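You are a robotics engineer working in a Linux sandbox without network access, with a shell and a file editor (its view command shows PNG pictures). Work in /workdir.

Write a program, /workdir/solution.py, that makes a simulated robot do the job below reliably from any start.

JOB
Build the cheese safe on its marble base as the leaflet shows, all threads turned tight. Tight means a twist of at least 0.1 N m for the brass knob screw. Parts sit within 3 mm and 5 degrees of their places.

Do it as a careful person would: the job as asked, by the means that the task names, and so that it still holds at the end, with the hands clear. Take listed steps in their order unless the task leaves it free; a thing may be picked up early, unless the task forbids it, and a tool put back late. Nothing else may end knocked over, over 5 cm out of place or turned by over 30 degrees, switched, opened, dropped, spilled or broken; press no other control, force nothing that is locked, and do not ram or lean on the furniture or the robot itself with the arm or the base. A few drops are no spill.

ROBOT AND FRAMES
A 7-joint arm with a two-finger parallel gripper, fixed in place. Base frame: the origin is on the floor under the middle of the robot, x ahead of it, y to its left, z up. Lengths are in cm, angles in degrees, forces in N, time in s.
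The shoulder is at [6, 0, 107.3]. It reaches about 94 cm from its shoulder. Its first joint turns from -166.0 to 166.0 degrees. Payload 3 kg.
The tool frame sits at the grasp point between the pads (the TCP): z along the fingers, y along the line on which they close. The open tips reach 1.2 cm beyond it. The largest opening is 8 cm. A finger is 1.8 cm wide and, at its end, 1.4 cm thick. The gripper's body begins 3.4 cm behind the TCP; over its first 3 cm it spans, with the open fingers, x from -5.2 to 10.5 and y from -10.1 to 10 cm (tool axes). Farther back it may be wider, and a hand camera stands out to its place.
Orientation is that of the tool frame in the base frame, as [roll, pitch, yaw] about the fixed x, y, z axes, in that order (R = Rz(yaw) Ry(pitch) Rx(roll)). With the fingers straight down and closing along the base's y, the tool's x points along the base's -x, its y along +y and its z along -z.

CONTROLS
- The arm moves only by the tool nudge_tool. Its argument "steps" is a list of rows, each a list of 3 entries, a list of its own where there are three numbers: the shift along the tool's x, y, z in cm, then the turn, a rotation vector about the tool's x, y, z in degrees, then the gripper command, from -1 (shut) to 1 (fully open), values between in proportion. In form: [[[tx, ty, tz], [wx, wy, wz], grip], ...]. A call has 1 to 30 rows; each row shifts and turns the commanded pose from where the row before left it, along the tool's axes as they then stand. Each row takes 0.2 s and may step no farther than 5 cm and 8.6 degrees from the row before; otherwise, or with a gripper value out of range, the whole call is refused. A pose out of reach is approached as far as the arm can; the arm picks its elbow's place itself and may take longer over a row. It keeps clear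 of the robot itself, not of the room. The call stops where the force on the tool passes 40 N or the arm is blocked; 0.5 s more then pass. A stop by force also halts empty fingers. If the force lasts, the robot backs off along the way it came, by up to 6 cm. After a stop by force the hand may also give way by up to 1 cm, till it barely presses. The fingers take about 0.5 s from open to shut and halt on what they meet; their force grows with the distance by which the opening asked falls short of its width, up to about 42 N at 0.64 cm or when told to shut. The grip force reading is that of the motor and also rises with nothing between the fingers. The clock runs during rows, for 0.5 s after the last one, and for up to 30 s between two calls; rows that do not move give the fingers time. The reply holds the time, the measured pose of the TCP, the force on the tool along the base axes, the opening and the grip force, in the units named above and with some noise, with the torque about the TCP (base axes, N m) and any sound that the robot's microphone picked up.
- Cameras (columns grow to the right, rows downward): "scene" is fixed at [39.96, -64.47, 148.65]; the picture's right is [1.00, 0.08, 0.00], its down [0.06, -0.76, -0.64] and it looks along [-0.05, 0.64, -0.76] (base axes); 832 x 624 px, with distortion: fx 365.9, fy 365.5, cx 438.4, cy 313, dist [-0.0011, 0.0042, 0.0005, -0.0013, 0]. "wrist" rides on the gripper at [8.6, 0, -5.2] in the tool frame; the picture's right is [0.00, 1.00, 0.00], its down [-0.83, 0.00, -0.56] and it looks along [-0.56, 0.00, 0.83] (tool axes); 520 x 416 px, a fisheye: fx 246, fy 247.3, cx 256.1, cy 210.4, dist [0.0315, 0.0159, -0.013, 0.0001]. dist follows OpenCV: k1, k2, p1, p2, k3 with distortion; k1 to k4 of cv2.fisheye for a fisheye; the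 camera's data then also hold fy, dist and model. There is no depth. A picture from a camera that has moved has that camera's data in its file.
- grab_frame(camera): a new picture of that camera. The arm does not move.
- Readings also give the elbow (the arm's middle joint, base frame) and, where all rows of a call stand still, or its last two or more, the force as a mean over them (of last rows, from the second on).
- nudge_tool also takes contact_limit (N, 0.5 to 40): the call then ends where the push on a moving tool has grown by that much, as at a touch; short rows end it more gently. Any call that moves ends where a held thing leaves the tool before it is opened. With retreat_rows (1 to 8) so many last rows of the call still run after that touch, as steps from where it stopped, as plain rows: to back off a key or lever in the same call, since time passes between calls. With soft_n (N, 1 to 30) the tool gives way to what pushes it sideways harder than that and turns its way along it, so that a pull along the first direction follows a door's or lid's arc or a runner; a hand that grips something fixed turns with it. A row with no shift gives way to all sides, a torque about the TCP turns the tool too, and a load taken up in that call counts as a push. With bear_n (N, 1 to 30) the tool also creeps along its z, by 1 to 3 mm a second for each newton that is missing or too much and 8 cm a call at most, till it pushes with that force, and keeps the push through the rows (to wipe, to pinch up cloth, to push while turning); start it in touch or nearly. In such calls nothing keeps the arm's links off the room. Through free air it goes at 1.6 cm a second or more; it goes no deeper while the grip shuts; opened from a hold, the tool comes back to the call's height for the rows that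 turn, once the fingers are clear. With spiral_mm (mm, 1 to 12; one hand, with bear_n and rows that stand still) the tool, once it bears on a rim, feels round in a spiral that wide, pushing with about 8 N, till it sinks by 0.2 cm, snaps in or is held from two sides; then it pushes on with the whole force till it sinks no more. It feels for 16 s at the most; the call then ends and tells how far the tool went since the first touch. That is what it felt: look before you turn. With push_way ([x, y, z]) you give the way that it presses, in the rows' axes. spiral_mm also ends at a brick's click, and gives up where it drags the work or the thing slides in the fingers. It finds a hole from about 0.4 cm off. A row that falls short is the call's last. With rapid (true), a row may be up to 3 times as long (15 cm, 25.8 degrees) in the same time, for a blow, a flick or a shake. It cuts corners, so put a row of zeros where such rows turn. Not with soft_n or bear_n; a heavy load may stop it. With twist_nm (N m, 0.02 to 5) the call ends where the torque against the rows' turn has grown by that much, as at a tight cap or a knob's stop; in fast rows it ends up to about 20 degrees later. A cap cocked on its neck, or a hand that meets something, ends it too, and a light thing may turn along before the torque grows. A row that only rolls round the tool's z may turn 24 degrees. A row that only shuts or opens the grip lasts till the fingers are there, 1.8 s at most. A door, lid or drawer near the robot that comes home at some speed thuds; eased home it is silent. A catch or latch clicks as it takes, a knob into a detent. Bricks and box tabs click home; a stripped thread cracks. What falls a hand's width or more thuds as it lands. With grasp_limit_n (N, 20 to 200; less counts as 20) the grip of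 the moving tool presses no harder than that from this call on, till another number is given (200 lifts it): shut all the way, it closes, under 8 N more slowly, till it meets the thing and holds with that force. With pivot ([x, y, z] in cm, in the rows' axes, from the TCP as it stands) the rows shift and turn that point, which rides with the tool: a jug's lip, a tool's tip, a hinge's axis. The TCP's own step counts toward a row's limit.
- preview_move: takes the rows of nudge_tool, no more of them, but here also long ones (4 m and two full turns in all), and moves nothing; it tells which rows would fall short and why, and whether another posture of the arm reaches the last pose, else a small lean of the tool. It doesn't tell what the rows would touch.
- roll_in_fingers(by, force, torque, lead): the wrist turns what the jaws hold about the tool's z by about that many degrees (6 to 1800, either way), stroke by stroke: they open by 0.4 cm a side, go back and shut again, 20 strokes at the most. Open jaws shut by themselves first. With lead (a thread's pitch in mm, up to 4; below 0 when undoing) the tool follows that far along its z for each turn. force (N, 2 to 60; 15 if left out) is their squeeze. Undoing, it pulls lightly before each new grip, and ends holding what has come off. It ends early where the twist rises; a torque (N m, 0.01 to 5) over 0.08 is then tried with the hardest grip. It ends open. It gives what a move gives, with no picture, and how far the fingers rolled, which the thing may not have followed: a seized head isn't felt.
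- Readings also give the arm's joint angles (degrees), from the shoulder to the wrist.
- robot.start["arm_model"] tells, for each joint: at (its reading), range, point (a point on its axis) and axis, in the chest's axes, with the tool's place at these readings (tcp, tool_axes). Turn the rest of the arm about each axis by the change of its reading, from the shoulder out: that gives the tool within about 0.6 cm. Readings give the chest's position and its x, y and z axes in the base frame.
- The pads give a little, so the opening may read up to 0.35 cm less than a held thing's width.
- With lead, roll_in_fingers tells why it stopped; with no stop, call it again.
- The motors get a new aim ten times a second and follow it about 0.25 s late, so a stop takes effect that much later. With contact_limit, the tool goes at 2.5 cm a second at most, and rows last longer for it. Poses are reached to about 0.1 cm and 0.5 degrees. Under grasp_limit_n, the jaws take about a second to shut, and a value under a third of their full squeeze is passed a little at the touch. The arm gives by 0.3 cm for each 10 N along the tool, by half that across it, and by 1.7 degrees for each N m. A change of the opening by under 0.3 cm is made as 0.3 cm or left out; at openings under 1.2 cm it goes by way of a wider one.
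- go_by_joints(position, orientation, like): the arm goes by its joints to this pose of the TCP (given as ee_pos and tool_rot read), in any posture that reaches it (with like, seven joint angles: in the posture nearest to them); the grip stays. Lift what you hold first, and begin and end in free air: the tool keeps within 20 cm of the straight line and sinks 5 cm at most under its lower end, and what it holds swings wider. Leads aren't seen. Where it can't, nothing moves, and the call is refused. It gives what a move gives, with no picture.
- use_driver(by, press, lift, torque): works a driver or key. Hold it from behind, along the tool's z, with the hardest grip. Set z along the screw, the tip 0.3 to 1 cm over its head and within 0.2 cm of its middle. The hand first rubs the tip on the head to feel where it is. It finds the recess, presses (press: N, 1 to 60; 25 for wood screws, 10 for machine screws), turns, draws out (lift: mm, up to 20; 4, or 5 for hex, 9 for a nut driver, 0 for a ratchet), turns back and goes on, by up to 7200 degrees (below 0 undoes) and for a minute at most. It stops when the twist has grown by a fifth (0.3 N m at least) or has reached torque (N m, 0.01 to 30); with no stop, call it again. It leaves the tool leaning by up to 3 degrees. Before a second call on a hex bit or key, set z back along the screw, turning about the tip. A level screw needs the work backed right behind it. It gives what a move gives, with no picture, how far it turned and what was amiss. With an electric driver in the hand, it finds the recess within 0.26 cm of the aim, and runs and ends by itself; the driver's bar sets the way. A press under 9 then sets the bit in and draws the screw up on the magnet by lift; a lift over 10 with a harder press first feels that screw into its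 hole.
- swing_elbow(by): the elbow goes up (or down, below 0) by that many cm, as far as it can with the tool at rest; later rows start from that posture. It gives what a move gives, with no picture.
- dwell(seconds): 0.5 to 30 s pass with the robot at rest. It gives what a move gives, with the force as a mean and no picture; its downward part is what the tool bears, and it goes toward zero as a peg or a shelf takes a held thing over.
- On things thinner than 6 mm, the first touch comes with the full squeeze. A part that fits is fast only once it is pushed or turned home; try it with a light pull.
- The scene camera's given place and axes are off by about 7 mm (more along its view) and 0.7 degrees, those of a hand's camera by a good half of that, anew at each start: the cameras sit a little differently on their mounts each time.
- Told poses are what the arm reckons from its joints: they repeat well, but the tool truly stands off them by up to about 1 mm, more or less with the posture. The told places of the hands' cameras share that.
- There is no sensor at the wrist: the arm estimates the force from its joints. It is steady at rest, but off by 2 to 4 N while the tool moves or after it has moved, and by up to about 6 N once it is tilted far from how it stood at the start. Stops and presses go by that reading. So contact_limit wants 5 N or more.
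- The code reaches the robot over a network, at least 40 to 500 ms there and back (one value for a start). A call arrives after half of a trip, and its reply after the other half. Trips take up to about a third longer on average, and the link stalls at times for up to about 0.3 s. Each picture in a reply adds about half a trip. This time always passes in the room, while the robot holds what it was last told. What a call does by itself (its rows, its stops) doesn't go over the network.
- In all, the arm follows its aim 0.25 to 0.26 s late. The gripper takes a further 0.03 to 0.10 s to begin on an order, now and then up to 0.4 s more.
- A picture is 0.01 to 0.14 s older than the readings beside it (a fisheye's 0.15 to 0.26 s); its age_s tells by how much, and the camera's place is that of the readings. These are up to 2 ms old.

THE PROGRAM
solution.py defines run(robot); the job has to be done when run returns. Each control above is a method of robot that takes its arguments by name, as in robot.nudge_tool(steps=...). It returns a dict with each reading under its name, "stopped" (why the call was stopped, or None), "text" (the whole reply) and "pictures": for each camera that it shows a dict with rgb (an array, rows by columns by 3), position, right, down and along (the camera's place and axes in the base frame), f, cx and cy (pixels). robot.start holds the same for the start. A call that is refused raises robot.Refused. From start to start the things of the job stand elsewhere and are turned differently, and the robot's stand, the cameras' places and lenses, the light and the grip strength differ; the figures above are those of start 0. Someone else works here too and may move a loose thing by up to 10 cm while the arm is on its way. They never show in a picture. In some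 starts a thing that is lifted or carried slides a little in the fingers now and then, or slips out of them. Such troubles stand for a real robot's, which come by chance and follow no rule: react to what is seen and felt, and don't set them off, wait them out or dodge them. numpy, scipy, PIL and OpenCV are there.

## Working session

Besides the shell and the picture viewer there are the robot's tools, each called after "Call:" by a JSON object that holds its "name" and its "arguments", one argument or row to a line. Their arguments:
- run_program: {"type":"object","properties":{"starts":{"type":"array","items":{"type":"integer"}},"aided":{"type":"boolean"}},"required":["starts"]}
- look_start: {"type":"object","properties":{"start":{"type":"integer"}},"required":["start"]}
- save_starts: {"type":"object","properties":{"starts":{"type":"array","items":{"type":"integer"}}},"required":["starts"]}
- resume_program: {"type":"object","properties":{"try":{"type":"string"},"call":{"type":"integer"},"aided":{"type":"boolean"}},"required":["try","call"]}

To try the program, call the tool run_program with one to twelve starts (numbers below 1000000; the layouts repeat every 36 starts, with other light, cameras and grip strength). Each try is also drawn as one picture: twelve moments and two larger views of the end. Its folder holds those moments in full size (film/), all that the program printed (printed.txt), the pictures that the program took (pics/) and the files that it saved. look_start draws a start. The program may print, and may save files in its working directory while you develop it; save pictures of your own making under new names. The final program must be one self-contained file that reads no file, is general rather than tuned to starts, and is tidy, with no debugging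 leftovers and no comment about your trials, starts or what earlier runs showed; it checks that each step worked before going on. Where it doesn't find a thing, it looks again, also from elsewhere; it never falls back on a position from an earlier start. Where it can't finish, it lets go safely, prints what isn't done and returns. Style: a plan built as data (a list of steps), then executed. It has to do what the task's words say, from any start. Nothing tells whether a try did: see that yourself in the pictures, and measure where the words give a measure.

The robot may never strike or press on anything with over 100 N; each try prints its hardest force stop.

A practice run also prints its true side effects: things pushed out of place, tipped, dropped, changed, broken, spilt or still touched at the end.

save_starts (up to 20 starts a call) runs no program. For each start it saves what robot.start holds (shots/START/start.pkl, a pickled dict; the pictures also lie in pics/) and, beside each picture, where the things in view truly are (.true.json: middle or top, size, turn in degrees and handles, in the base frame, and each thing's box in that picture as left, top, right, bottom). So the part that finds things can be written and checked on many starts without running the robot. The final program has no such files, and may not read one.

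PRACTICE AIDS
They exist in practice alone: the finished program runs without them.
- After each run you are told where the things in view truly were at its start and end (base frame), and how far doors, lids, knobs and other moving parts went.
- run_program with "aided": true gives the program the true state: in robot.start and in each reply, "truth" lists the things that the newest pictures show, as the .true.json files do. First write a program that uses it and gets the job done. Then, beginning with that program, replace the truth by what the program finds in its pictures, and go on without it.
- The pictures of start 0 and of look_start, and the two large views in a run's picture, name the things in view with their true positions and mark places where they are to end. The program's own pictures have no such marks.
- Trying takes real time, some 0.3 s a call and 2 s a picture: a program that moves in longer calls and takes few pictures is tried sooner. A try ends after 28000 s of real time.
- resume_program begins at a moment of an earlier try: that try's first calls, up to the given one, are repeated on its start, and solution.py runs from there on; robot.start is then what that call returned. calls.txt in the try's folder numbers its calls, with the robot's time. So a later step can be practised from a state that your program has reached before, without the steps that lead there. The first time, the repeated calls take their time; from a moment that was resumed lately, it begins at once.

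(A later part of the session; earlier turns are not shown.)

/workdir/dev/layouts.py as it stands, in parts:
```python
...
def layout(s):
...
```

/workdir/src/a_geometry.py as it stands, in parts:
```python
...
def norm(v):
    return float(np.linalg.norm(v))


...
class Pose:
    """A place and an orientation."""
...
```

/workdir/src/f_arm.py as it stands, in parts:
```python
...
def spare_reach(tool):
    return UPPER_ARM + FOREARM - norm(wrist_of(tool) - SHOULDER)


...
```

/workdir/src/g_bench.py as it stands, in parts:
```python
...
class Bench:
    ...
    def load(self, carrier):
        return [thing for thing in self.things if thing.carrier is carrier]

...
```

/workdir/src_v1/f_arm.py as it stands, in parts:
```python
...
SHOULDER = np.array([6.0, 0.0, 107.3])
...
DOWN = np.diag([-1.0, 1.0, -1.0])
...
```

```bash
cd /workdir; cat src/h_hands.py src/i_job.py
```

```text
# ---------------------------------------------------------------------------------- handling

class Handling(NamedTuple):
    """How a kind of part is held."""
    height: float       # of the grasp point over the part's foot
    ledge: float        # of the surface under the fingertips over the part's foot
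    width: float        # that the fingers read when they hold it
    opening: float      # of the fingers as they come in
    yaws: range         # the hand's possible headings in the part's frame
    tilts: tuple        # the hand's possible tilts
    play: tuple         # how much the part may shift and turn in the fingers, in the tool's axes


class Seat(NamedTuple):
    """Where a part can be put. The heights are those of its foot over the table."""
    carrier: Thing      # None for the table
    place: Pose
    mouth: float        # where it enters
    release: float      # where it is let go

    def pose(self, height):
        place = self.carrier.pose @ self.place if self.carrier else self.place
        return place.raised(height - (self.place.p[2] if self.carrier else 0))


ANY_YAW, ANY_TILT = range(0, 360, 10), (0, 10, 15, -10, -15, -20, -24, -28, -32, -36, -40, -45)
ROUND_PLAY = (0.3, 0.1, 0.05, 0.5, 1, 0)
HANDLING = {
    "sleeve": Handling(4.1, 0.0, 2.3, 4.0, ANY_YAW, ANY_TILT, ROUND_PLAY),
    "shelf": Handling(2.1, 0.6, 2.7, 4.4, ANY_YAW, ANY_TILT, ROUND_PLAY),
    "post": Handling(10.5, 0.0, 2.17, 3.6, range(0, 360, 90), (0,), (0.2, 0.1, 0.04, 0.7, 1, 1)),
    "panel": Handling(9.8, 0.0, 0.55, 2.2, range(0, 360, 180), (0,), (0.2, 0.03, 0.04, 0.3, 0.7, 0.3)),
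    "roof": Handling(2.55, ROOF_PLATE, 4.27, 6.4, ANY_YAW, ANY_TILT, (0.2, 0.1, 0.04, 0.3, 0.7, 1)),
    "knob": Handling(1.6, 0.0, 3.3, 5.0, ANY_YAW, ANY_TILT, ROUND_PLAY),
    "screw": Handling(2.75, 1.3, 0.9, 2.4, range(0, 360, 5), (10, -10), (0.3, 0.15, 0.03, 2, 2, 0)),
    "driver": Handling(17.7, 0.0, 3.15, 5.0, range(90, 360, 180), (0,), (0.1, 0.05, 0.04, 0.7, 1, 0)),
}
HOLDER_HIGH = {"stand": SLAB, "rack": RACK_HIGH, "block": BLOCK_HIGH}
SLID_IN_FINGERS = grid(x=(1.0, 0.1), z=(1.0, 0.1), ry=(10, 1))
SPUN_IN_FINGERS = grid(x=(0.45, 0.15), z=(1.2, 0.12), ry=(7.5, 1.5), rz=(10, 1))
LEANT_IN_HOLE = grid(rx=(5, 0.4), ry=(5, 0.4))
# Sideways offsets, in the part's frame, that are tried in turn when a part does not go in.
OFFSETS = [(0.1 * x, 0.1 * y) for x, y in ((0, 0), (0, 0), (0, 1), (0, -1), (1, 0), (-1, 0), (1, 1), (-1, -1),
                                           (1, -1), (-1, 1), (0, 2), (0, -2), (2, 0), (-2, 0))]


class Hands:
    """Taking parts and putting them in."""

    def __init__(self, bench):
        self.arm, self.bench = bench.arm, bench
        self.origin = self.bound_for = None       # the seats that the part in hand comes from and goes to

    @property
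    def held(self):
        return next(iter(self.bench.load(self.arm)), None)

    def foot_height(self, part):
        return part.pose.p[2] - self.bench.table_z

    def see(self, thing, station):
        """Looks at a thing from over a station, and finds it again if it was moved."""
        for _ in range(3):
            view = self.bench.look_from(station())
            if self.bench.confirm(thing.ground, view):
                return view
            self.bench.find_again(thing.ground)
        raise Trouble(f"the {thing.ground.kind} could not be measured")

    # Choosing a grasp

    def ease(self, tools, opening, cloud):
        """How comfortably the arm takes the poses: 1 with room to spare, below 0 where it can't."""
        ease = min(1.0, *(spare_roll(tool) / 12 for tool in tools), *(spare_reach(tool) / 1.3 for tool in tools),
                   lowest(tools[0]) - self.bench.table_z - 0.3)
        if ease < -1:
            return ease
        return min(ease, *(clearance(tool, opening, cloud) / 1.5 for tool in tools),
                   clearance(within_reach(tools[-1].raised(7)), opening, cloud) / 1.5)

    def approach(self, part, tool):
        """From where the hand comes in to a grasp."""
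        if part.kind == "screw" and part.carrier:
            return tool.shifted(3 * part.carrier.pose.R @ -Y + 2 * Z)
        return tool.varied([0, 0, -4.5, 0, 0, 0])

    def best_seat(self, part, grasp, seats):
        """Of seats that are all alike, the easiest to reach with a grasp, and its ease."""
        carrier = seats[0].carrier
        cloud = self.bench.obstacles(part, carrier, *(self.bench.load(carrier) if carrier else []))

        def ease(seat):
            tools = [seat.pose(height) @ grasp for height in (seat.release, seat.mouth + 0.5)]
            return self.ease(tools, HANDLING[part.kind].opening, cloud) - 0.0002 * abs(wrist_roll(tools[0]))

        return max(((ease(seat), seat) for seat in seats), key=lambda entry: entry[0])

    def choose_grasp(self, part, seats):
        """The best grasp, in the part's frame, for taking it and for putting it into one of the seats."""
        rule, options = HANDLING[part.kind], []
        cloud = self.bench.obstacles(part, *[part.carrier] * (part.kind == "screw"))
        for tilt in rule.tilts:
            tips = TIP * np.cos(np.radians(tilt)) + FINGER_HALF * np.sin(np.radians(abs(tilt)))
            for yaw in rule.yaws:
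                grasp = Pose(max(rule.height, rule.ledge + tips + 0.12) * Z, pointing(yaw, tilt))
                tool = part.pose @ grasp
                ease = self.ease([tool, self.approach(part, tool)], rule.opening, cloud)
                options.append((0.006 * abs(tilt) + 0.0002 * abs(wrist_roll(tool)), ease, grasp))
            if tilt == 0 and max(option[1] for option in options) == 1 and self.best_seat(part, grasp, seats)[0] > 0.9:
                break
        options = sorted(options, key=lambda option: option[0] - option[1])[:12]
        options = [(cost, min(ease, self.best_seat(part, grasp, seats)[0]), grasp) for cost, ease, grasp in options]
        _, ease, grasp = min(options, key=lambda option: option[0] - option[1])
        dbg("grasp", part.kind, "yaw", hand_yaw(grasp.R), "tilt", angle_between(grasp.R[:, 2], -Z), (ease,))
        if ease < -0.4:
            raise Trouble(f"the hand cannot get at the {part.kind} or at its place")
        return grasp

    # Taking a part

    def come_near(self, part, seats):
        """Brings the open hand close to a part, measuring it on the way, and returns the grasp's pose."""
        arm, rule = self.arm, HANDLING[part.kind]
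        arm.grip(rule.opening if part.kind == "screw" else min(OPEN, rule.opening + 2))
        for _ in range(4):
            planned, grasp = part.pose, self.choose_grasp(part, seats)

            def tool():
                return part.pose @ grasp

            self.see(part, lambda: self.approach(part, tool()))
            if planned.gap(part.pose)[0] < 1.0:
                arm.creep(self.approach(part, tool()))
                if self.bench.confirm(part.ground, arm.picture(), 0.2):
                    return tool()
        raise Trouble(f"the {part.kind} could not be measured")

    def pick(self, part, seats):
        """Takes a part in such a way that it can go into one of the seats."""
        arm, rule = self.arm, HANDLING[part.kind]
        tool = self.come_near(part, seats)
        before = self.approach(part, tool)
        arm.grip(rule.opening)
        if part.kind == "screw":
            arm.creep(tool.raised(0.5))
            if arm.feel(tool.raised(-0.5), pace=0.1):
                raise Trouble("the fingers did not meet what the screw stands in")
            arm.move(arm.aim.raised(0.1))
        else:
            arm.move(before)
            arm.creep(tool)
        arm.grip(0)
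        dbg("width", part.kind, arm.width)
        if abs(arm.width - rule.width) > 0.25:
            arm.grip(rule.opening)
            arm.creep(before)
            raise Trouble(f"the fingers missed the {part.kind}")
        holder = part.carrier
        self.origin = Seat(holder, part.place, HOLDER_HIGH.get(holder and holder.kind, 0.7), self.foot_height(part))
        self.bound_for = None
        part.hand_to(arm)
        self.centre_in_fingers(part)
        if holder:
            arm.creep(within_reach(arm.aim.raised(self.origin.mouth - self.origin.release + 0.9), 0.3), 15)
        if part.kind == "screw" or not holder:
            arm.creep(arm.aim.shifted(before.p - tool.p), 15)

    def centre_in_fingers(self, part):
        """The shutting fingers centre a part between them and square it up."""
        up, R = HANDLING[part.kind].height * Z, part.place.R
        if part.kind == "panel" and R[0, 0] < 0:
            R = R @ turn(180 * Z)
        if part.kind in ("post", "panel", "driver"):
            across = R[:, np.abs(R[1, :2]).argmax()]
            R = swing(across * np.sign(across[1]), Y) @ R
        part.place = Pose(part.place(up) * (1, 0, 1) - R @ up, R)

    def measure_hold(self, part, view):
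        """Measures how a part sits in the fingers."""
        rule, shape = HANDLING[part.kind], HELD_SHAPES[part.kind]
        if abs(self.arm.width - rule.width) > 0.3:
            raise Trouble(f"the {part.kind} is no longer in the fingers")
        view.blockers = []
        pinch = Pose(part.pose(min(rule.height, part.shape.cloud[:, 2].max() - 0.2) * Z), view.tool.R)
        fit = fit_pose([view], shape, part.pose, rule.play, pinch, SLID_IN_FINGERS)
        if part.kind == "roof" and fit.quality < 0.8:
            level = Pose.upright(pinch.p, hand_yaw(view.tool.R))
            fit = fit_pose([view], shape, part.pose, (0.1, 0.1, 0.1, 0.3, 0.7, 1), level, SPUN_IN_FINGERS)
        dbg_fit(part, [view], shape, part.pose, fit, "held")
        if fit.quality > 0.45:
            part.pose = fit.pose

    # Putting it in

    def lookout(self, part, carrier, tool):
        """A pose near the tool's from which the carrier shows past the part in the fingers."""
        view, shape, ahead = self.arm.last_view, self.bench.outline_of(carrier), toward(hand_yaw(tool.R))

        def merit(pose):
            count = len(view.imagined(pose, [(part.shape, pose @ part.place)]).sight(shape, carrier.pose)[0])
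            return min(count, 90) - norm(pose.p - tool.p)

        return max((within_reach(tool.shifted(by * ahead)) for by in range(3, 22, 2)), key=merit)

    def insert(self, part, seats):
        """Brings a held part over a seat, lowers it until it is in, and lets go."""
        arm, bench = self.arm, self.bench
        seat = self.bound_for = self.best_seat(part, part.place.inverse(), seats)[1]
        carrier, in_sight = seat.carrier, seat.carrier and part.kind != "roof"

        def tool(height, offset=(0, 0)):
            return seat.pose(height) @ Pose([*offset, 0]) @ part.place.inverse()

        if in_sight:
            self.measure_hold(part, self.see(carrier, lambda: tool(seat.mouth)))
        elif carrier:
            self.see(carrier, lambda: self.lookout(part, carrier, tool(TALLEST + 2)))
        bench.fly(tool(seat.mouth))
        arm.creep(tool(seat.mouth + 0.5))
        for offset in OFFSETS:
            view = arm.picture()
            self.measure_hold(part, view)
            if in_sight and not bench.confirm(carrier, view, 0.15):
                raise Trouble(f"the {carrier.kind} is not under the {part.kind}")
            arm.move(tool(seat.mouth + 0.3, offset))
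            if not arm.feel(tool(seat.mouth - 0.6, offset), 7, 0.15):
                dbg("stuck", part.kind, offset, seat.pose(seat.mouth).inverse()(part.pose.p))
            if self.foot_height(part) < seat.mouth - 0.42:
                arm.feel(tool(seat.release - 0.35, offset), 9, 0.4)
                dbg("down", part.kind, offset, self.foot_height(part) - seat.release)
                if self.foot_height(part) < seat.release + 0.25:
                    return self.let_go(part, seat)
            arm.creep(arm.aim.raised(seat.mouth + 0.5 - self.foot_height(part)), 20)
        raise Trouble(f"the {part.kind} does not go in")

    def let_go(self, part, seat):
        arm = self.arm
        arm.grip(HANDLING[part.kind].opening)
        part.place, part.carrier = seat.place, seat.carrier
        arm.creep(within_reach(arm.aim.raised(6), 0.5))
        if not self.sits(part, arm.picture()):
            part.hand_to(None)
            part.lost = True
            raise Trouble(f"the {part.kind} does not sit where it was put")

    def sits(self, part, view):
        """Whether a picture shows a part at its place."""
        if part.kind == "driver":
            return self.bench.fit(part, [view], (0.1, 0.1, 0.1, 0.7, 0.7, 0), frame=part.pose.raised(2),
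                                  moves=LEANT_IN_HOLE).quality > 0.45
        fit = self.bench.fit(part, [view], (0.08, 0.08, 0.15, 0, 0, 0))
        return fit.quality > 0.5 and abs(fit.x[2]) < 0.3 or part.kind == "screw"

    def transfer(self, part, seats):
        if part.lost:
            self.retrieve(part)
        if part.carrier is not seats[0].carrier:
            if part is not self.held:
                self.pick(part, seats)
            self.insert(part, seats)

    def touch(self, point, R):
        """The height over the table at which the shut fingertips meet something at a point."""
        arm, tool = self.arm, Pose(point + TIP * Z, R)
        arm.grip(0)
        arm.creep(tool.raised(1.5))
        arm.feel(tool.raised(-0.4), 7, 0.15)
        height = arm.pose.p[2] - TIP - self.bench.table_z
        arm.move(arm.aim.raised(2))
        return height

    # After a mishap

    def recover(self):
        """Gets the hand clear and empty: a part that it still holds goes back to where it came from."""
        part = self.held
        if part and abs(self.arm.width - HANDLING[part.kind].width) > 0.3:
            part.hand_to(None)
            part.lost = True
        self.bench.rise()
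        if self.held:
            self.insert(part, [self.origin])

    def retrieve(self, part):
        """Finds a part that got away: in its seat, back in its holder or on the table."""
        bench, fell = self.bench, part.pose
        self.arm.grip(OPEN)
        for seat in (self.bound_for, self.origin):
            if seat and seat.carrier and norm((seat.pose(0).p - fell.p)[:2]) < 3:
                view = self.see(seat.carrier, lambda: Pose(seat.pose(0).p, pointing(azimuth(fell.p))))
                part.place, part.carrier = seat.place, seat.carrier
                if self.sits(part, view):
                    part.lost = False
                    return
        part.carrier, part.place = None, Pose.upright([*fell.p[:2], bench.table_z], fell.yaw)
        if part.kind not in LOOKS:
            dbg("GONE", part.kind, fell.p, [bench.look_from(Pose(fell.p, pointing(azimuth(fell.p) + a))).index for a in (0, 90)])
            raise Trouble(f"the {part.kind} was not found again")
        bench.find_again(part)

    # Bringing things within reach

    def draw_near(self, holder, grasps, width, by, most):
        """Slides a holder toward the robot, holding it by one of the grasps, given in its frame."""
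        arm, bench = self.arm, self.bench
        cloud = bench.obstacles(holder, *bench.load(holder))
        half, inward = holder.shape.cloud[:, :2].max(0), azimuth(holder.pose.p) + 180

        def room(shift):
            beyond = [np.abs(holder.pose.shifted(share * shift).inverse()(cloud)[:, :2]) - half
                      for share in (0.3, 0.65, 1)]
            corners = holder.pose.shifted(shift)([(x, y, 0) for x, y in rectangle(*2 * half)])
            on_table = min(cv2.pointPolygonTest(np.float32(bench.table_top), tuple(c[:2]), True) for c in corners)
            return min(1.5, on_table + 1, *(b.max(1).min() for b in beyond))

        def merit(grasp):
            tool = holder.pose @ grasp
            return self.ease([tool, tool.shifted(shift)], width + 2, cloud) - 0.002 * abs(wrist_roll(tool))

        shifts = [min(most, by / np.cos(np.radians(off))) * toward(inward + off) for off in range(-60, 61, 5)]
        shift = max(shifts, key=lambda s: room(s) - 0.1 * norm(s) + 2 * s @ toward(inward))
        dbg("draw", holder.kind, shift, room(shift))
        if room(shift) < 0:
            raise Trouble(f"there is no room to draw the {holder.kind} nearer")
        grasp = max(grasps, key=merit)
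        arm.grip(width + 2)
        self.see(holder, lambda: holder.pose @ grasp)
        arm.creep(within_reach((holder.pose @ grasp).raised(4), 0.3))
        arm.creep(holder.pose @ grasp)
        arm.grip(0)
        start = arm.pose.p
        if abs(arm.width - width) < 0.3:
            arm.feel(arm.aim.shifted(shift), 30, 0.25)
        arm.grip(width + 2)
        holder.pose = holder.pose.shifted((arm.pose.p - start) * (1, 1, 0))
        arm.creep(within_reach(arm.aim.raised(5)))
        self.see(holder, lambda: holder.pose @ grasp)

# --------------------------------------------------------------------------------------- job

KNOB_TOP = KNOB_SEAT + KNOB_HIGH
POST_TOP = SOCKET_FLOOR + POST_HIGH
# For the parts that go over the rod: the heights of the foot at the end and where it is let go.
ON_ROD = {"sleeve": (SLAB, 9.4), "shelf": (SLAB + SLEEVE_HIGH, 11.4),
          "roof": (ROOF_SEAT, ROOF_SEAT), "knob": (KNOB_SEAT, KNOB_SEAT)}
TWIST = 0.35            # N m, for the knob screw


class Job:
    """The steps of the job. Each raises Trouble if it did not work, and can then be run again."""

    def __init__(self, robot):
        self.robot, self.arm = robot, Arm(robot)
        self.bench = Bench(self.arm)
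        self.hands = Hands(self.bench)
        self.base = self.views = None

    def find_base(self):
        bench = self.bench
        self.views = bench.survey()
        bench.things, bench.table_z = [], table_height_of(self.views)
        bench.table_tint = table_tint_of(self.views, bench.table_z)
        chart = bench.chart(self.views)
        bench.table_top = chart.table_top()
        if not bench.discover("base", chart, rough=True):
            raise Trouble("the base was not found")
        self.base = bench.one("base")
        if not bench.calibrate():
            raise Trouble("the base could not be measured")

    def find_parts(self):
        bench = self.bench
        chart = bench.chart(self.views or bench.survey(turned=-8))
        self.views = None
        missing = [kind for kind in LOOKS if not bench.all(kind) and not bench.discover(kind, chart)]
        if set(missing) - {"leaflet"}:
            raise Trouble("not found: " + ", ".join(missing))

    def slide_on(self, kind):
        height, release = ON_ROD[kind]
        self.hands.transfer(self.bench.one(kind), [Seat(self.base, Pose.upright(height * Z, yaw), ROD_TOP, release)
                                                   for yaw in range(0, 360, 90 if kind == "roof" else 30)])

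    def bring_base_near(self):
        """Draws the base nearer if the hand could not get over its far side."""
        over = [Pose(self.base.pose(SOCKET * toward(yaw) + (POST_TOP + PANEL_HIGH + 0.5) * Z), DOWN)
                for yaw in range(0, 360, 90)]
        lack = 0.4 - min(spare_reach(tool) for tool in over)
        if lack > 0:
            grasps = [Pose((ROD_TOP - 1.6) * Z, pointing(yaw, tilt)) for yaw in ANY_YAW for tilt in (0, 15, 30)]
            self.hands.draw_near(self.base, grasps, 1.3, lack + 0.8, 14)

    def next_of(self, kind):
        """Of the parts of a kind that are not in the safe, one that is astray, or else the nearest."""
        return min((part for part in self.bench.all(kind) if part.carrier is not self.base),
                   key=lambda part: (isinstance(part.carrier, Thing), norm(part.pose.p - SHOULDER)))

    def views_round(self, thing):
        self.arm.grip(OPEN)
        return [self.hands.see(thing, lambda: Pose(thing.pose.p, pointing(azimuth(thing.pose.p) + yaw)))
                for yaw in (-35, 55, 145)]

    def read_grooves(self):
        """Finds which way each post's grooves face."""
        bench, stand = self.bench, self.bench.one("stand")
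        views = self.views_round(stand)
        for post in bench.load(stand):
            fits = [bench.fit(post, views, (0.15, 0.15, 0.03, 0.5, 0.5, 2), post.pose @ Pose.upright((0, 0, 0), yaw))
                    for yaw in range(0, 360, 90)]
            post.pose = max(fits, key=lambda fit: fit.quality).pose

    def set_post(self, corner):
        x, y = corner
        place = Pose.upright((x, y, SOCKET_FLOOR), heading((-x, -y)) - 45)
        self.hands.transfer(self.next_of("post"), [Seat(self.base, place, SLAB, SOCKET_FLOOR)])

    def measure_posts(self):
        views = self.views_round(self.base)
        for post in self.bench.all("post"):
            post.pose = self.bench.fit(post, views, (0.02, 0.02, 0.02, 0.5, 0.5, 1)).pose

    def bring_rack_near(self):
        """Draws the rack nearer by its nearest panel if the hand could not get at the farthest."""
        rack, rule = self.bench.one("rack"), HANDLING["panel"]
        lack = 0.4 - min(spare_reach(Pose(panel.pose(rule.height * Z), DOWN)) for panel in self.bench.load(rack))
        if lack > 0:
            grasps = [self.next_of("panel").place @ Pose(rule.height * Z, pointing(yaw)) for yaw in rule.yaws]
            self.hands.draw_near(rack, grasps, rule.width, lack + 0.8, 4.5)

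    def set_panel(self, side):
        tops = [min((post.place(POST_HIGH * Z) for post in self.bench.all("post")),
                    key=lambda top: norm(top[:2] - CORNERS[corner % 4])) for corner in (side, side + 1)]
        middle, along = (tops[0] + tops[1]) / 2, heading(tops[1] - tops[0])
        panel = self.next_of("panel")
        self.hands.transfer(panel, [Seat(self.base, Pose.upright((*middle[:2], SLAB), along + yaw), POST_TOP, 3.65)
                                    for yaw in (0, 180)])
        top = self.hands.touch(panel.pose(PANEL_HIGH * Z), self.arm.aim.R)
        dbg("panel top", top - SLAB - PANEL_HIGH)

    def set_screw(self):
        self.hands.transfer(self.bench.one("screw"), [Seat(self.base, Pose.upright(15.7 * Z, yaw), KNOB_TOP, 16.1)
                                                      for yaw in range(0, 360, 30)])

    def run_screw_in(self):
        """Turns the screw down with the fingers."""
        arm, base = self.arm, self.base

        def tool():
            return Pose(base.pose((KNOB_TOP + 1.75) * Z), pointing(azimuth(base.pose.p) + 45))

        self.hands.see(base, tool)
        arm.grip(2.2)
        arm.creep(tool().raised(3))
        self.bench.confirm(base, arm.picture(), 0.15)
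        arm.move(tool().raised(3))
        arm.creep(tool())
        for _ in range(3):
            arm.note(self.robot.roll_in_fingers(by=720, force=15, torque=0.06, lead=0.8))
            if arm.stopped:
                break
        arm.grip(2.2)
        arm.creep(arm.aim.raised(4))
        top = self.hands.touch(base.pose((KNOB_TOP + 0.4) * Z), tool().R)
        dbg("screw top", top - KNOB_TOP)

    def take_driver(self):
        arm, bench, hands, driver = self.arm, self.bench, self.hands, self.bench.one("driver")
        if driver.lost:
            hands.retrieve(driver)
        arm.grip(OPEN)
        views = []
        for yaw in (0, 90):
            R = min((pointing(driver.pose.yaw + yaw + flip) for flip in (0, 180)),
                    key=lambda R: abs(wrist_roll(Pose(driver.pose.p, R)) - 45))
            views.append(hands.see(driver, lambda: Pose(driver.pose.p - 2 * toward(hand_yaw(R)), R)))
        driver.pose = bench.fit(driver, views, (0.1, 0.1, 0.05, 0.7, 0.7, 0), frame=driver.pose.raised(2),
                                moves=LEANT_IN_HOLE).pose
        hands.pick(driver, [Seat(driver.carrier, driver.place, BLOCK_HIGH, 0.5)])

    def tighten(self):
        arm, bench, hands, base, driver = self.arm, self.bench, self.hands, self.base, self.bench.one("driver")
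        if hands.held is not driver:
            self.take_driver()

        def tool(offset=(0, 0)):
            R = pointing(azimuth(base.pose.p) + 45)
            return Pose(base.pose((*offset, KNOB_TOP + 1.0)) - R @ driver.place.p, R)

        hands.see(base, tool)
        for offset in OFFSETS[:6]:
            arm.creep(tool())
            view = arm.picture()
            hands.measure_hold(driver, view)
            bench.confirm(base, view, 0.15)
            arm.move(tool(offset))
            reply = self.robot.use_driver(by=720, press=10, lift=4, torque=TWIST)
            arm.note(reply)
            depth = hands.foot_height(driver) - KNOB_TOP
            dbg("driven", reply.get("turned"), arm.stopped, depth)
            arm.move(arm.aim.raised(1.5))
            if "twist" in (reply["stopped"] or "") and depth < 0.15:
                return
        raise Trouble("the screw did not come tight")

    def return_driver(self):
        block = self.bench.one("block")
        self.hands.transfer(self.bench.one("driver"), [Seat(block, Pose.upright((0, 3, 0.5), yaw), BLOCK_HIGH, 0.5)
                                                       for yaw in (0, 180)])
        self.bench.rise()


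PLAN = ([("find the base", Job.find_base), ("find the parts", Job.find_parts),
         ("slide the sleeve over the rod", Job.slide_on, "sleeve"),
         ("slide the shelf over the rod", Job.slide_on, "shelf"),
         ("bring the base within reach", Job.bring_base_near),
         ("see how the posts are turned", Job.read_grooves)]
        + [(f"set post {i + 1}", Job.set_post, corner) for i, corner in enumerate(CORNERS)]
        + [("measure the posts", Job.measure_posts), ("bring the panels within reach", Job.bring_rack_near)]
        + [(f"slide in panel {side + 1}", Job.set_panel, side) for side in range(4)]
        + [("put on the roof", Job.slide_on, "roof"), ("put on the knob", Job.slide_on, "knob"),
           ("set the screw into the knob", Job.set_screw), ("run the screw in", Job.run_screw_in),
           ("tighten the screw", Job.tighten), ("put the screwdriver back", Job.return_driver)])


def run(robot):
    job = Job(robot)
    for index, (name, step, *arguments) in enumerate(PLAN):
        dbg_step(job, name)
        for attempt in range(3):
            try:
                if attempt:
                    job.hands.recover()
                step(job, *arguments)
                break
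            except (Trouble, robot.Refused) as trouble:
                print(f"{name}: {trouble}")
                dbg("TROUBLE", name, trouble)
        else:
            return
    print("The cheese safe is built.")
```

```bash
cd /workdir; cat dev/dbg.py dev/build.py dev/sum.py dev/tr.sh dev/sub.py dev/lib.py dev/drops.py dev/t_find.py
```

```text
import pickle, time, atexit
np.set_printoptions(suppress=True, precision=2, linewidth=200)
_SKIP=('clock','ee_pos','tool_rot','wrist_force','torque','width','grasp_force','joint angles','elbow','chest position','chest axes','mean force','stopped')
_LOG=open('trace.txt','w'); _REC=dict(views=[],fits=[],steps=[],shapes={}); _N=[0]
_NAMES={'marble base':'base','beech spacer sleeve':'sleeve','round cheese shelf':'shelf','grooved post':'post','gauze panel':'panel','green safe roof':'roof','white china knob':'knob','brass knob screw':'screw','post holder':'stand','panel holder':'rack','screwdriver holder':'block','cross screwdriver':'driver'}
def dbg(*a): print(*[round(float(x),2) if isinstance(x,(float,np.floating)) else tuple(round(float(y),2) for y in x) if isinstance(x,tuple) else x for x in a],file=_LOG,flush=True)
def dbg_reply(o):
    _REC.setdefault('arm',[]).append((_N[0],o['ee_pos'],o['tool_rot'],o['elbow'],o['joint angles']))
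    dbg('  .',_N[0],o['clock'],o['ee_pos'],o['tool_rot'],o.get('mean force',o['wrist_force']),'E%s J%s'%(o['elbow'],o['joint angles']) if 0 else '',o['width'],(o['stopped'] or '')[:90],*[l[:200] for l in o['text'].split('\n') if l.split(':')[0] not in _SKIP and not l.startswith(('joints allow','stopped in row','truth'))])
def dbg_fit(kind,views,shape,pose,fit,tag=''):
    dbg('   fit',len(_REC['fits']),tag,kind,[v.index for v in views],'q%.2f'%fit.quality,'n%d'%fit.count,np.r_[fit.pose.p-pose.p,turn_of(fit.pose.R@pose.R.T)],'|',fit.pose.p,fit.pose.yaw,_truth(kind,fit.pose,views[-1]))
    _REC['fits'].append((kind,tag,[(v.index,v.camera.p,v.camera.R,[(_key(s),p.p,p.R) for s,p in v.blockers]) for v in views],_key(shape),pose.p,pose.R,fit.pose.p,fit.pose.R,fit.quality))
def _key(s):
    k=hash((s.rows.round(2).tobytes(),len(s.solids),len(s.walls))); _REC['shapes'].setdefault(k,(s.rows.astype(np.float32),s.walls,s.solids)); return k
def _truth(kind,pose,v):
    T=[t for t in v.truth if _NAMES.get(t['name'])==kind]
    if not T: return ''
    mid=pose([0,0,SHAPES[kind].cloud[:,2].max()/2]); t=min(T,key=lambda t:norm(t['centre']-mid))
    return f"T {mid-t['centre']} {wrap(pose.yaw-t['yaw']):.0f} tilt {t['tilt']}"
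def dbg_step(job,name):
    dbg('STEP',name,'call',_N[0],'cpu %.0f'%time.process_time()); b=job.bench; P=lambda p:None if p is None else (p.p,p.R)
    _REC['steps'].append(dict(name=name,call=_N[0],mount=P(job.arm.mount),told=P(job.arm.told_mount),opening=job.arm.opening,table=(b.table_z,b.table_tint,b.table_top),
        things=[(t.kind,P(t.place),-1 if t.carrier is job.arm else b.things.index(t.carrier) if t.carrier else None) for t in b.things]))
_picture=Arm.picture
def _pic(self):
    v=_picture(self); v.index=len(_REC['views']); v.truth=_LAST[0].get('truth',[])
    _REC['views'].append(dict(call=_N[0],tool=(v.tool.p,v.tool.R),width=self.width,f=v.focal,c=v.centre,dist=v.distortion,truth=v.truth)); dbg('   view',v.index,'call',_N[0]); return v
Arm.picture=_pic; _LAST=[None]
_SEEN={}
def _watch(o):
    for t in o.get('truth',[]):
        k=_NAMES.get(t['name'],t['name'])
        if k in('post','panel'): continue
        c=np.array(t['centre']); old=_SEEN.get(k); _SEEN[k]=(c,_N[0])
        if old is not None and norm(c-old[0])>1 and abs(c[2]-old[0][2])<.3 and c[2]<(83 if k=='base' else 77): dbg('MOVED',k,old[0],'->',c,'calls',old[1],_N[0])
class _Robot:
    def __init__(s,r): s._r=r; s.start=r.start; s.Refused=r.Refused
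    def __getattr__(s,n):
        def call(**k):
            _N[0]+=1; _LAST[0]=getattr(s._r,n)(**k); _watch(_LAST[0]); return _LAST[0]
        return call
_run=run
RESUME=None
def run(robot):
    robot=_Robot(robot)
    try:
        if RESUME:
            folder,name=RESUME; st=[s for s in pickle.load(open(f'/workdir/runs/{folder}/rec.pkl','rb'))['steps'] if s['name']==name][-1] if isinstance(folder,str) else folder
            _N[0]=st['call']; robot.start=dict(robot.start); robot.start['pictures']=robot.grab_frame(camera='wrist')['pictures']
            init=Job.__init__
            def restore(job,r):
                init(job,r); b=job.bench; job.arm.mount=Pose(*st['mount']); job.arm.told_mount=Pose(*st['told']); job.arm.opening=st['opening']; b.table_z,b.table_tint,b.table_top=st['table']
                b.things=[Thing(k,Pose(*p)) for k,p,_ in st['things']]
                for t,(_,_,c) in zip(b.things,st['things']): t.carrier=None if c is None else job.arm if c<0 else b.things[c]
                job.base=b.one('base'); job.views=None; job.arm.picture()
            Job.__init__=restore; del PLAN[:[p[0] for p in PLAN].index(name)]
        _run(robot)
    finally:
        dbg('END cpu %.0f'%time.process_time()); pickle.dump(_REC,open('rec.pkl','wb'))
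"""build.py [final] | [resume RUN 'step name'] | [tail files]"""
import glob,sys,re,pickle
s=''.join(open(f).read() for f in sorted(glob.glob('/workdir/src/*.py')))
a=sys.argv[1:]
if a[:1]==['final']:
    s=''.join(l for l in s.splitlines(True) if not re.match(r'\s*dbg\w*\(',l))
else:
    s+=open('/workdir/dev/dbg.py').read()
    if a[:1]==['resume']:
        import numpy as np
        folder=glob.glob(f'/workdir/runs/{a[1]}*')[0]; st=[x for x in pickle.load(open(folder+'/rec.pkl','rb'))['steps'] if x['name'].startswith(a[2])][-1]
        s+=f"\nRESUME=(pickle.loads({pickle.dumps(st)!r}),{st['name']!r})\n"; print('resume',folder.split('workdir/')[1],'call',st['call']); a=a[3:]
    for f in a: s+=open(f).read()
open('/workdir/solution.py','w').write(s); compile(s,'solution.py','exec')
"""sum.py RUN [-v]: anomalies in the traces of a run"""
import glob,sys,re
for d in sorted(glob.glob(f'/workdir/runs/{sys.argv[1]}*')):
    out=[]; step=''; low={}; stuck={}
    for l in open(d+'/trace.txt'):
        l=re.sub(' +',' ',l.strip()); w=l.split(' ')
        if w[0]=='STEP': step=' '.join(w[1:-4]); call=w[-3]
        elif w[0]=='fit':
            m=re.search(r'fit (\d+) (\w+ )?(\w+) \[.*?\] q([\d.]+) n(\d+) \[(.*?)\]',l); q=float(m[4]); x=[float(a) for a in m[6].split()]
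            if not step.startswith(('find','see how')) and (q<.55 or max(map(abs,x[:3]))>.3 or max(map(abs,x[3:]))>1.5): out.append(f'[{step}] fit{m[1]} {m[2] or ""}{m[3]} q{q} n{m[5]} {x} '+(l[l.index(" T "):] if " T " in l else ''))
        elif w[0]=='stuck': stuck[step]=stuck.get(step,0)+1
        elif w[0]=='grasp':
            e=[float(a) for a in re.findall(r'[-\d.]+',l[l.index('('):])]
            if min(e)<.2 or float(w[5])>15: out.append(l)
        elif w[0]=='down':
            if not -.45<float(w[-1])<.2: out.append(f'[{step}] '+l)
        elif w[0]=='.':
            m=re.search(r'\] [\d.]+ (\S.*)',l)
            if m and 'changed by as much' not in m[1] and not re.match('fingers rolled|the twist',m[1]) and '[' not in m[1][:3]: out.append(f'[{step}] call {w[1]}: {m[1][:170]}')
        elif w[0] in('view','width','calibration','END') or (w[0]=='find' and w[1]!='again' and step.startswith('find')): pass
        elif l.startswith('panel top') and abs(float(w[2]))<.15 or l.startswith('screw top') and abs(float(w[2])-.42)<.1: pass
        else: out.append(f'[{step}] '+l[:170])
    print('==',d.split('/')[-1],'last:',step,call,'stuck',stuck)
    n=40 if '-v' in sys.argv else 8
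    for o in (out if len(out)<=n else out[:n//2]+['...']+out[-n//2:]): print('   ',o)
#!/bin/bash
# tr.sh RUN 'step' [lines] : compact trace from a step on
grep -A${3:-40} "STEP $2" /workdir/runs/$1/trace.txt | grep -v "^   view" | sed -e 's/  */ /g' -e 's/stopped in row \([0-9]*\): the force on the tool changed.*/TOUCH\1/' -e 's/, /,/g' | cut -c1-${4:-150}
def sub(f,a,b,n=1):
    f=f if '/' in f else __import__('glob').glob('/workdir/src/'+f+'*')[0]
    s=open(f).read(); assert s.count(a)>=1,(f,a); open(f,'w').write(s.replace(a,b,n))
def between(f,a,b,new):
    f=f if '/' in f else __import__('glob').glob('/workdir/src/'+f+'*')[0]
    s=open(f).read(); i=s.index(a); j=s.index(b,i) if b else len(s); open(f,'w').write(s[:i]+new+s[j:])
import glob,pickle,sys
dbg=dbg_fit=dbg_reply=dbg_step=lambda *a:None
for _f in sorted(glob.glob('/workdir/src/*.py')): exec(compile(open(_f).read(),_f,'exec'))
def tool_of(o): return Pose(o['ee_pos'],Rotation.from_euler('xyz',o['tool_rot'],degrees=True).as_matrix())
def save(name,ims,cols=None):
    cols=cols or len(ims); H=max(i.shape[0] for i in ims);W=max(i.shape[1] for i in ims)
    ims=[cv2.copyMakeBorder(np.clip(i,0,255).astype(np.uint8),0,H-i.shape[0],0,W-i.shape[1],0) for i in ims]
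    while len(ims)%cols: ims.append(ims[0]*0)
    cv2.imwrite('/workdir/view/'+name+'.png',np.vstack([np.hstack(ims[i:i+cols]) for i in range(0,len(ims),cols)])[:,:,::-1])
def overlay(v,items,size=500,pad=15,box=None):
    S=[v.sight(s,p) for s,p in items]; uv=np.vstack([s[1] for s in S]+[np.zeros((0,2))])
    if box is None:
        if len(uv)==0: box=(0,0,520)
        else:
            lo,hi=uv.min(0)-pad,uv.max(0)+pad; w=(hi-lo).max(); c=(lo+hi)/2; box=(c[0]-w/2,c[1]-w/2,w)
    k=size/box[2]; M=np.array([[k,0,-box[0]*k],[0,k,-box[1]*k]])
    im=np.clip(cv2.warpAffine(v.image,M,(size,size),flags=cv2.INTER_CUBIC),0,255).astype(np.uint8).copy()
    for _,u,n,c in S:
        if len(u)==0: continue
        d,st=v.match(u,n,c,1.5)
        for p,dd,s in zip(u,d,st):
            q=(M@np.r_[p,1]*16).astype(int); cv2.circle(im,tuple(int(a) for a in q),22,(0,255,255) if abs(dd)<.8 and s>2.5 else (255,0,0),-1,cv2.LINE_AA,4)
    return im
def rect(v,pose,half,res,step=None):
    g=np.arange(-half,half+1e-9,res); P=pose(g[None,:,None]*X-g[:,None,None]*Y)
    im=np.clip(v.sample(v.project(P),v.image),0,255).astype(np.uint8).copy(); n=len(g)
    if step:
        for a in np.arange(-np.floor(half/step)*step,half,step):
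            i=int(round((a+half)/res)); ov=im.copy(); cv2.line(ov,(i,0),(i,n),(255,0,0),1); cv2.line(ov,(0,i),(n,i),(255,0,0),1); w=.25 if abs(a)>1e-6 else .6; im=cv2.addWeighted(im,1-w,ov,w,0)
    return im
np.set_printoptions(suppress=True,precision=3,linewidth=150)
def S(p,s=1,sy=None): return Pose(p,np.diag([s,s if sy is None else sy,1]))
def views_of(run):
    out=[]; p=pickle.load(open('/workdir/shots/0/start.pkl','rb'))['pictures']['wrist']
    for tag,im,tp,tR,w,mp,mR in pickle.load(open(glob.glob(f'/workdir/runs/{run}*/views.pkl')[0],'rb')):
        v=View(dict(p,rgb=im),Pose(tp,tR),w,Pose(mp,mR)); v.tag=tag; out.append(v)
    return out
def label(im,t):
    im=np.clip(im,0,255).astype(np.uint8).copy(); cv2.putText(im,str(t),(4,14),0,.5,(255,0,0),1,cv2.LINE_AA); return im
class Run:
    def __init__(s,name):
        s.dir=glob.glob(f'/workdir/runs/{name}')[0]; s.rec=pickle.load(open(s.dir+'/rec.pkl','rb')); s.pics=sorted(glob.glob(s.dir+'/pics/*_wrist.png'),key=lambda f:int(f.split('/')[-1].split('_')[0]))
    def shape(s,k):
        sh=Shape(); r,sh.walls,sh.solids=s.rec['shapes'][k]; sh.rows=r.astype(float); return sh
    def view(s,i,mount=None):
        m=s.rec['views'][i]; im=cv2.imread(s.pics[len(s.pics)-len(s.rec['views'])+i])[:,:,::-1]
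        v=View(dict(rgb=im,f=m['f'][0],fy=m['f'][1],cx=m['c'][0],cy=m['c'][1],dist=m['dist'][::-1][1:]),Pose(*m['tool']),m['width'],mount or Pose(*s.rec['steps'][-1]['mount'])); v.truth=m['truth']; v.index=i; return v
    def fit(s,n):
        kind,tag,views,k,p0,R0,p1,R1,q=s.rec['fits'][n]; V=[]
        for i,cp,cR,bl in views:
            v=s.view(i); v.camera=Pose(cp,cR); v.blockers=[(s.shape(kk),Pose(p,R)) for kk,p,R in bl]; V.append(v)
        return V,s.shape(k),Pose(p0,R0),Pose(p1,R1)
    def show(s,n,size=450,**k):
        V,sh,_,p=s.fit(n); return label(overlay(V[0],[(sh,p)],size,**k),f"{s.dir[14:]} fit{n} q{s.rec['fits'][n][-1]:.2f}")
exec(open('/workdir/dev/lib.py').read())
NAMES={'marble base':'base','beech spacer sleeve':'sleeve','round cheese shelf':'shelf','grooved post':'post','gauze panel':'panel','green safe roof':'roof','white china knob':'knob','brass knob screw':'screw','post holder':'stand','panel holder':'rack','screwdriver holder':'block','cross screwdriver':'driver'}
def cases(run):
    R=Run(run); st=R.rec['steps']; out={}
    for i,s in enumerate(st):
        if not s['name'].startswith('look'): continue
        k=s['name'][5:]; end=st[i+1]['call'] if i+1<len(st) else 1e9
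        idx=[j for j,v in enumerate(R.rec['views']) if s['call']<v['call']<=end]
        loose=[t for t in s['things'] if t[0]==k and t[2] is None]
        if not idx or not loose or k not in R.rec['portrait']: continue
        held=[Pose(*t[1]) for t in s['things'] if t[0]==k and t[2] not in(None,-1)]
        T=[t for j in idx for t in R.rec['views'][j]['truth'] if NAMES.get(t['name'])==k]
        if k in('post','panel'):
            car=[Pose(*s['things'][t[2]][1])@Pose(*t[1]) for t in s['things'] if t[0]==k and t[2] is not None]
            T=[t for t in T if min(norm(np.array(t['centre'][:2])-c.p[:2]) for c in car)>1.5 or t['tilt']>20 and k=='post']
        out[k]=dict(step=s,idx=idx,truth=T[0] if T else None,fell=Pose(*loose[0][1]),portrait=R.rec['portrait'][k])
    return R,out
RUNS=[d.split('/')[-1] for d in sorted(glob.glob('/workdir/runs/027*'))]
def crop(R,c,half=None,size=260):
    p=np.array(c['truth']['centre']); V=[R.view(j) for j in c['idx']]
    v=max(V,key=lambda v:v.shows(p[None])[0]*100-norm(v.camera.p-p)); uv=v.project(p); w=2*half*246/norm(v.camera.p-p)
    return overlay(v,[],size,box=(uv[0]-w/2,uv[1]-w/2,w))
exec(open('/workdir/dev/drops.py').read())
import time
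ims=[]; kinds=sys.argv[1].split(',')
for r in RUNS:
    R,C=cases(r); known={}
    for k,c in C.items():
        st=c['step']; b=Bench('arm'); b.table_z,b.table_tint,b.table_top=st['table']; tz=b.table_z
        T=[Thing(kk,Pose(*p)) for kk,p,_ in st['things']]
        for t,(_,_,cc) in zip(T,st['things']): t.carrier=None if cc is None or cc<0 else T[cc]
        b.things=T
        for t in T:
            if t.carrier is None and t.kind in known: t.lost=known[t.kind] is None; t.place=known[t.kind] or t.place
        known[k]=None
        if not c['truth'] or c['truth']['centre'][2]<70: continue
        cache=f'/tmp/found_{r}_{k}.pkl'
        if k not in kinds:
            if glob.glob(cache): known[k]=Pose(*pickle.load(open(cache,'rb')))
            continue
        part=[t for t in T if t.kind==k and t.carrier is None][0]; t0=time.time()
        V=[R.view(j) for j in c['idx']]; i,p,Rm=c['portrait']; sh=FALLEN_SHAPES[k]; f=c['fell'].p
        part.place=Pose(p,Rm); b.learn_colours(part,[R.view(i-1),R.view(i)])
        G=b.guesses(part,V,(f[0]-22,f[1]-22,tz+.3),(f[0]+22,f[1]+22,tz+19),7); fit=G[0][1]
        E=[norm(g.pose(sh.middle)-c['truth']['centre']) for _,g in G]
        if min(E)<1.5: known[k]=G[int(np.argmin(E))][1].pose; pickle.dump((known[k].p,known[k].R),open(cache,'wb'))
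        print(r[9:],k,' | '.join('%.2f q%.2f e%.1f'%(s,g.quality,e) for (s,g),e in zip(G,E)),'tilt %.0f/%d'%(fit.pose.lean,c['truth']['tilt']),'t %.0f'%(time.time()-t0))
        v=max(V,key=lambda v:len(v.sight(sh,fit.pose)[0]))
        ims+=[label(overlay(v,[(sh,fit.pose)],230),r[9:])]
save('found',ims,8)
```

```bash
cd /workdir; cat dev/layouts.py; cat dev/e2.py; python3 - <<'E'
exec(open('/workdir/dev/lib.py').read())
import json
for s in range(36):
    T={}
    for f in glob.glob(f'shots/{s}/pics/*.true.json'):
        j=json.load(open(f)); j=j if isinstance(j,list) else j.get('things',j)
        for t in j: T.setdefault(t['name'],t)
    d=T.get('cross screwdriver')
    if d:
        c=np.array(d['centre']); r=norm((c-SHOULDER)[:2]); print(s,'r %.1f'%r,'spare %.1f'%spare_reach(Pose([c[0],c[1],74+.5+17.7+4.9],DOWN)),end=' | ')
E
```

```text
exec(open('/workdir/dev/sv.py').read())
import json
def layout(s):
    T={}
    for f in sorted(glob.glob(f'/workdir/shots/{s}/pics/*.true.json')):
        L={}
        for t in json.load(open(f))['things']:
            if t['name'] in NAMES: L.setdefault(NAMES[t['name']],[]).append(Pose.upright([*t['centre'][:2],t['foot_top_z'][0]],t['yaw']))
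        for k,v in L.items():
            if len(v)>len(T.get(k,[])): T[k]=v
    return T
if __name__=='__main__':
    ims=[]
    for s in range(36):
        T=layout(s); im=np.full((330,300,3),255,np.uint8); k=2.4
        px=lambda p:(np.c_[p[:,0]+10,95-p[:,1]]*k).astype(np.int32)
        cv2.circle(im,tuple(px(SHOULDER[None])[0]),int(80*k),(200,200,200),1); cv2.circle(im,tuple(px(SHOULDER[None])[0]),4,(0,0,0),-1)
        col=dict(base=(90,90,90),roof=(0,160,0),sleeve=(255,0,0),shelf=(220,150,100),knob=(0,0,255),panel=(0,100,0),post=(120,60,0),block=(255,140,0),stand=(255,140,0),rack=(255,140,0),driver=(0,0,255),screw=(0,0,0),leaflet=(200,0,200))
        for kind,v in T.items():
            for p in v:
                if kind=='leaflet': p=p@Pose([0,-9.3,0])
                cv2.polylines(im,[cv2.convexHull(px(p(SHAPES[kind].cloud)))],True,col[kind],1,cv2.LINE_AA)
        ims.append(label(im,f"{s} {[k[:3] for k in col if k not in T]}"))
    save('layouts',ims,6)

rng=np.random.default_rng()
def drop(job,kind):
    arm,b,h=job.arm,job.bench,job.hands
    part=job.next_of(kind) if kind in('post','panel') and not any(p.lost for p in b.all(kind)) else [p for p in b.all(kind) if not p.lost][0]
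    h.pick(part,[Seat(part.carrier,part.place,1,0)])
    _REC.setdefault('portrait',{})[kind]=(len(_REC['views'])-1,h.origin.pose(h.origin.release).p,h.origin.pose(h.origin.release).R)
    s=rng.uniform(.3,.8); p=arm.aim.p+s*(job.base.pose.p-arm.aim.p); 
    over=Pose(p,arm.aim.R); b.fly(over)
    cloud=b.obstacles(); cloud=cloud[np.linalg.norm(cloud[:,:2]-arm.aim.p[:2],axis=1)<(14 if kind not in('roof',) else 16)]
    floor=max(b.table_z+3,cloud[:,2].max()+2 if len(cloud) else 0)
    arm.move(arm.aim.raised(min(0,floor-part.pose.p[2])))
    dbg('DROP',kind,part.pose.p)
    d=arm.aim.R.T@toward(rng.uniform(0,360))
    w=rng.normal(size=3)*2.5
    arm.note(job.robot.nudge_tool(steps=[[(d*1.2).tolist(),w.tolist(),-1]]*2+[[(d*1.2).tolist(),w.tolist(),1]]*2+[[[0,0,0],[0,0,0],1]]*3)); arm.opening=OPEN
    part.hand_to(None); part.lost=True; job.fell=part.pose.p
    b.rise()
def look(job,kind):
    b=job.bench; p=job.fell*(1,1,0)+b.table_z*Z; az=azimuth(p)
    for yaw in (-80,-10,60,130,195):
        v=b.look_from(Pose(p-4*toward(az+yaw),pointing(az+yaw)))
    dbg('TRUTH',kind,[(t['centre'],t['yaw'],t['tilt']) for t in v.truth if _NAMES.get(t['name'])==kind])
def safe(f):
    def g(job,kind):
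        try: f(job,kind)
        except Exception as e: dbg('ERR',repr(e)); job.arm.grip(OPEN); job.bench.rise()
    return g
PLAN[2:]=[s for k in ('panel','sleeve','post','knob','screw','driver','shelf') for s in ((f'drop {k}',safe(drop),k),(f'look {k}',safe(look),k))]
1 r 76.1 spare 3.8 | 2 r 74.0 spare 5.8 | 3 r 75.5 spare 4.4 | 5 r 70.1 spare 9.7 | 7 r 80.1 spare -0.2 | 14 r 67.9 spare 11.8 | 18 r 64.8 spare 14.9 | 19 r 63.3 spare 16.4 | 20 r 70.1 spare 9.7 | 24 r 68.6 spare 11.1 | 28 r 72.2 spare 7.6 | 30 r 56.9 spare 22.7 | 31 r 79.4 spare 0.5 | 32 r 49.6 spare 29.8 | 33 r 72.1 spare 7.7 | 
```

```bash
cd /workdir; python3 - <<'E'
__name__='x'
exec(open('/workdir/dev/layouts.py').read())
for s in range(36):
    T=layout(s)
    if 'block' in T:
        b=T['block'][0]; 
        c=max((b((0,y,0)) for y in (3,-3)),key=lambda c:norm(c-SHOULDER)); print(s,'%.1f'%spare_reach(Pose([c[0],c[1],74+.5+17.7+4.9],DOWN)),end=' | ')
    else: print(s,'?',end=' | ')
E
grep -h "find block" runs/02[0-7]*/trace.txt | head -30; ls runs
```

```text
0 ? | 1 3.6 | 2 5.6 | 3 4.1 | 4 ? | 5 9.6 | 6 ? | 7 -0.4 | 8 ? | 9 ? | 10 ? | 11 ? | 12 ? | 13 ? | 14 ? | 15 ? | 16 ? | 17 ? | 18 14.8 | 19 16.1 | 20 ? | 21 ? | 22 ? | 23 ? | 24 10.9 | 25 ? | 26 ? | 27 ? | 28 ? | 29 ? | 30 ? | 31 ? | 32 ? | 33 ? | 34 ? | 35 ? | find block [(np.float64(2.32), array([76.08, 25.77, 73.98]))]
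find block [(np.float64(2.18), array([64.95, 21.72, 74.01]))]
find block [(np.float64(2.29), array([82.11, 30.01, 74.02]))]
find block [(np.float64(2.34), array([74.14, 28.46, 74.01]))]
find block [(np.float64(2.13), array([73.61, 27.76, 74.  ]))]
find block [(np.float64(2.36), array([74.97, 35.11, 74.02])), (np.float64(1.6), array([75.23, 38.58, 74.02]))]
find block [(2.07, array([64.96, 21.71, 74.  ]))]
find block [(2.15, array([82.12, 30.  , 74.02]))]
find block [(2.1, array([66.98,  2.26, 74.02]))]
find block [(2.17, array([74.13, 28.45, 74.01]))]
find block [(2.1, array([73.74, 27.85, 73.99]))]
find block [(2.19, array([74.98, 35.1 , 74.02]))]
find block [(2.26, array([ 66.14, -40.51,  74.01]))]
find block [(2.11, array([63.08, 19.71, 74.08]))]
find block [(2.07, array([72.53, 25.69, 74.03]))]
find block [(2.14, array([67.02, 19.05, 74.02]))]
find block [(2.01, array([71.7 , 19.52, 74.  ]))]
find block [(2.11, array([61.43, 15.  , 74.  ]))]
find block [(2.12, array([74.76,  9.97, 74.  ]))]
find block [(2.17, array([72.95,  5.13, 74.05]))]
find block [(2.27, array([ 66.06, -40.58,  74.02]))]
find block [(2.21, array([73.22, 20.48, 73.95]))]
find block [(2.15, array([72.31, 21.67, 74.  ]))]
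find block [(2.08, array([67.03,  2.27, 74.03]))]
find block [(2.17, array([72.57, 14.28, 74.02]))]
find block [(2.13, array([66.19,  8.04, 73.96]))]
find block [(2.15, array([72.78, 20.54, 74.  ]))]
find block [(2.08, array([73.76, 27.9 , 74.  ]))]
find block [(2.1, array([74.75,  9.97, 74.01]))]
002_start1
004_start0
005_start0
006_start0
007_start0
008_start0
009_start0
010_start0
011_start0
012_start0
013_start0
014_start0
015_start0
016_start0
017_start0
018_start0
019_start0
020_start1
020_start10
020_start11
020_start17
020_start19
020_start2
020_start29
020_start3
020_start4
020_start5
020_start6
020_start7
021_start1
022_start10
022_start11
022_start19
022_start29
022_start3
022_start7
023_start10
023_start11
023_start19
023_start29
023_start3
023_start7
025_start0
025_start12
025_start2
025_start4
025_start5
025_start6
025_start8
025_start9
026_start0
027_start13
027_start16
027_start19
027_start22
027_start25
027_start28
027_start3
027_start8
```

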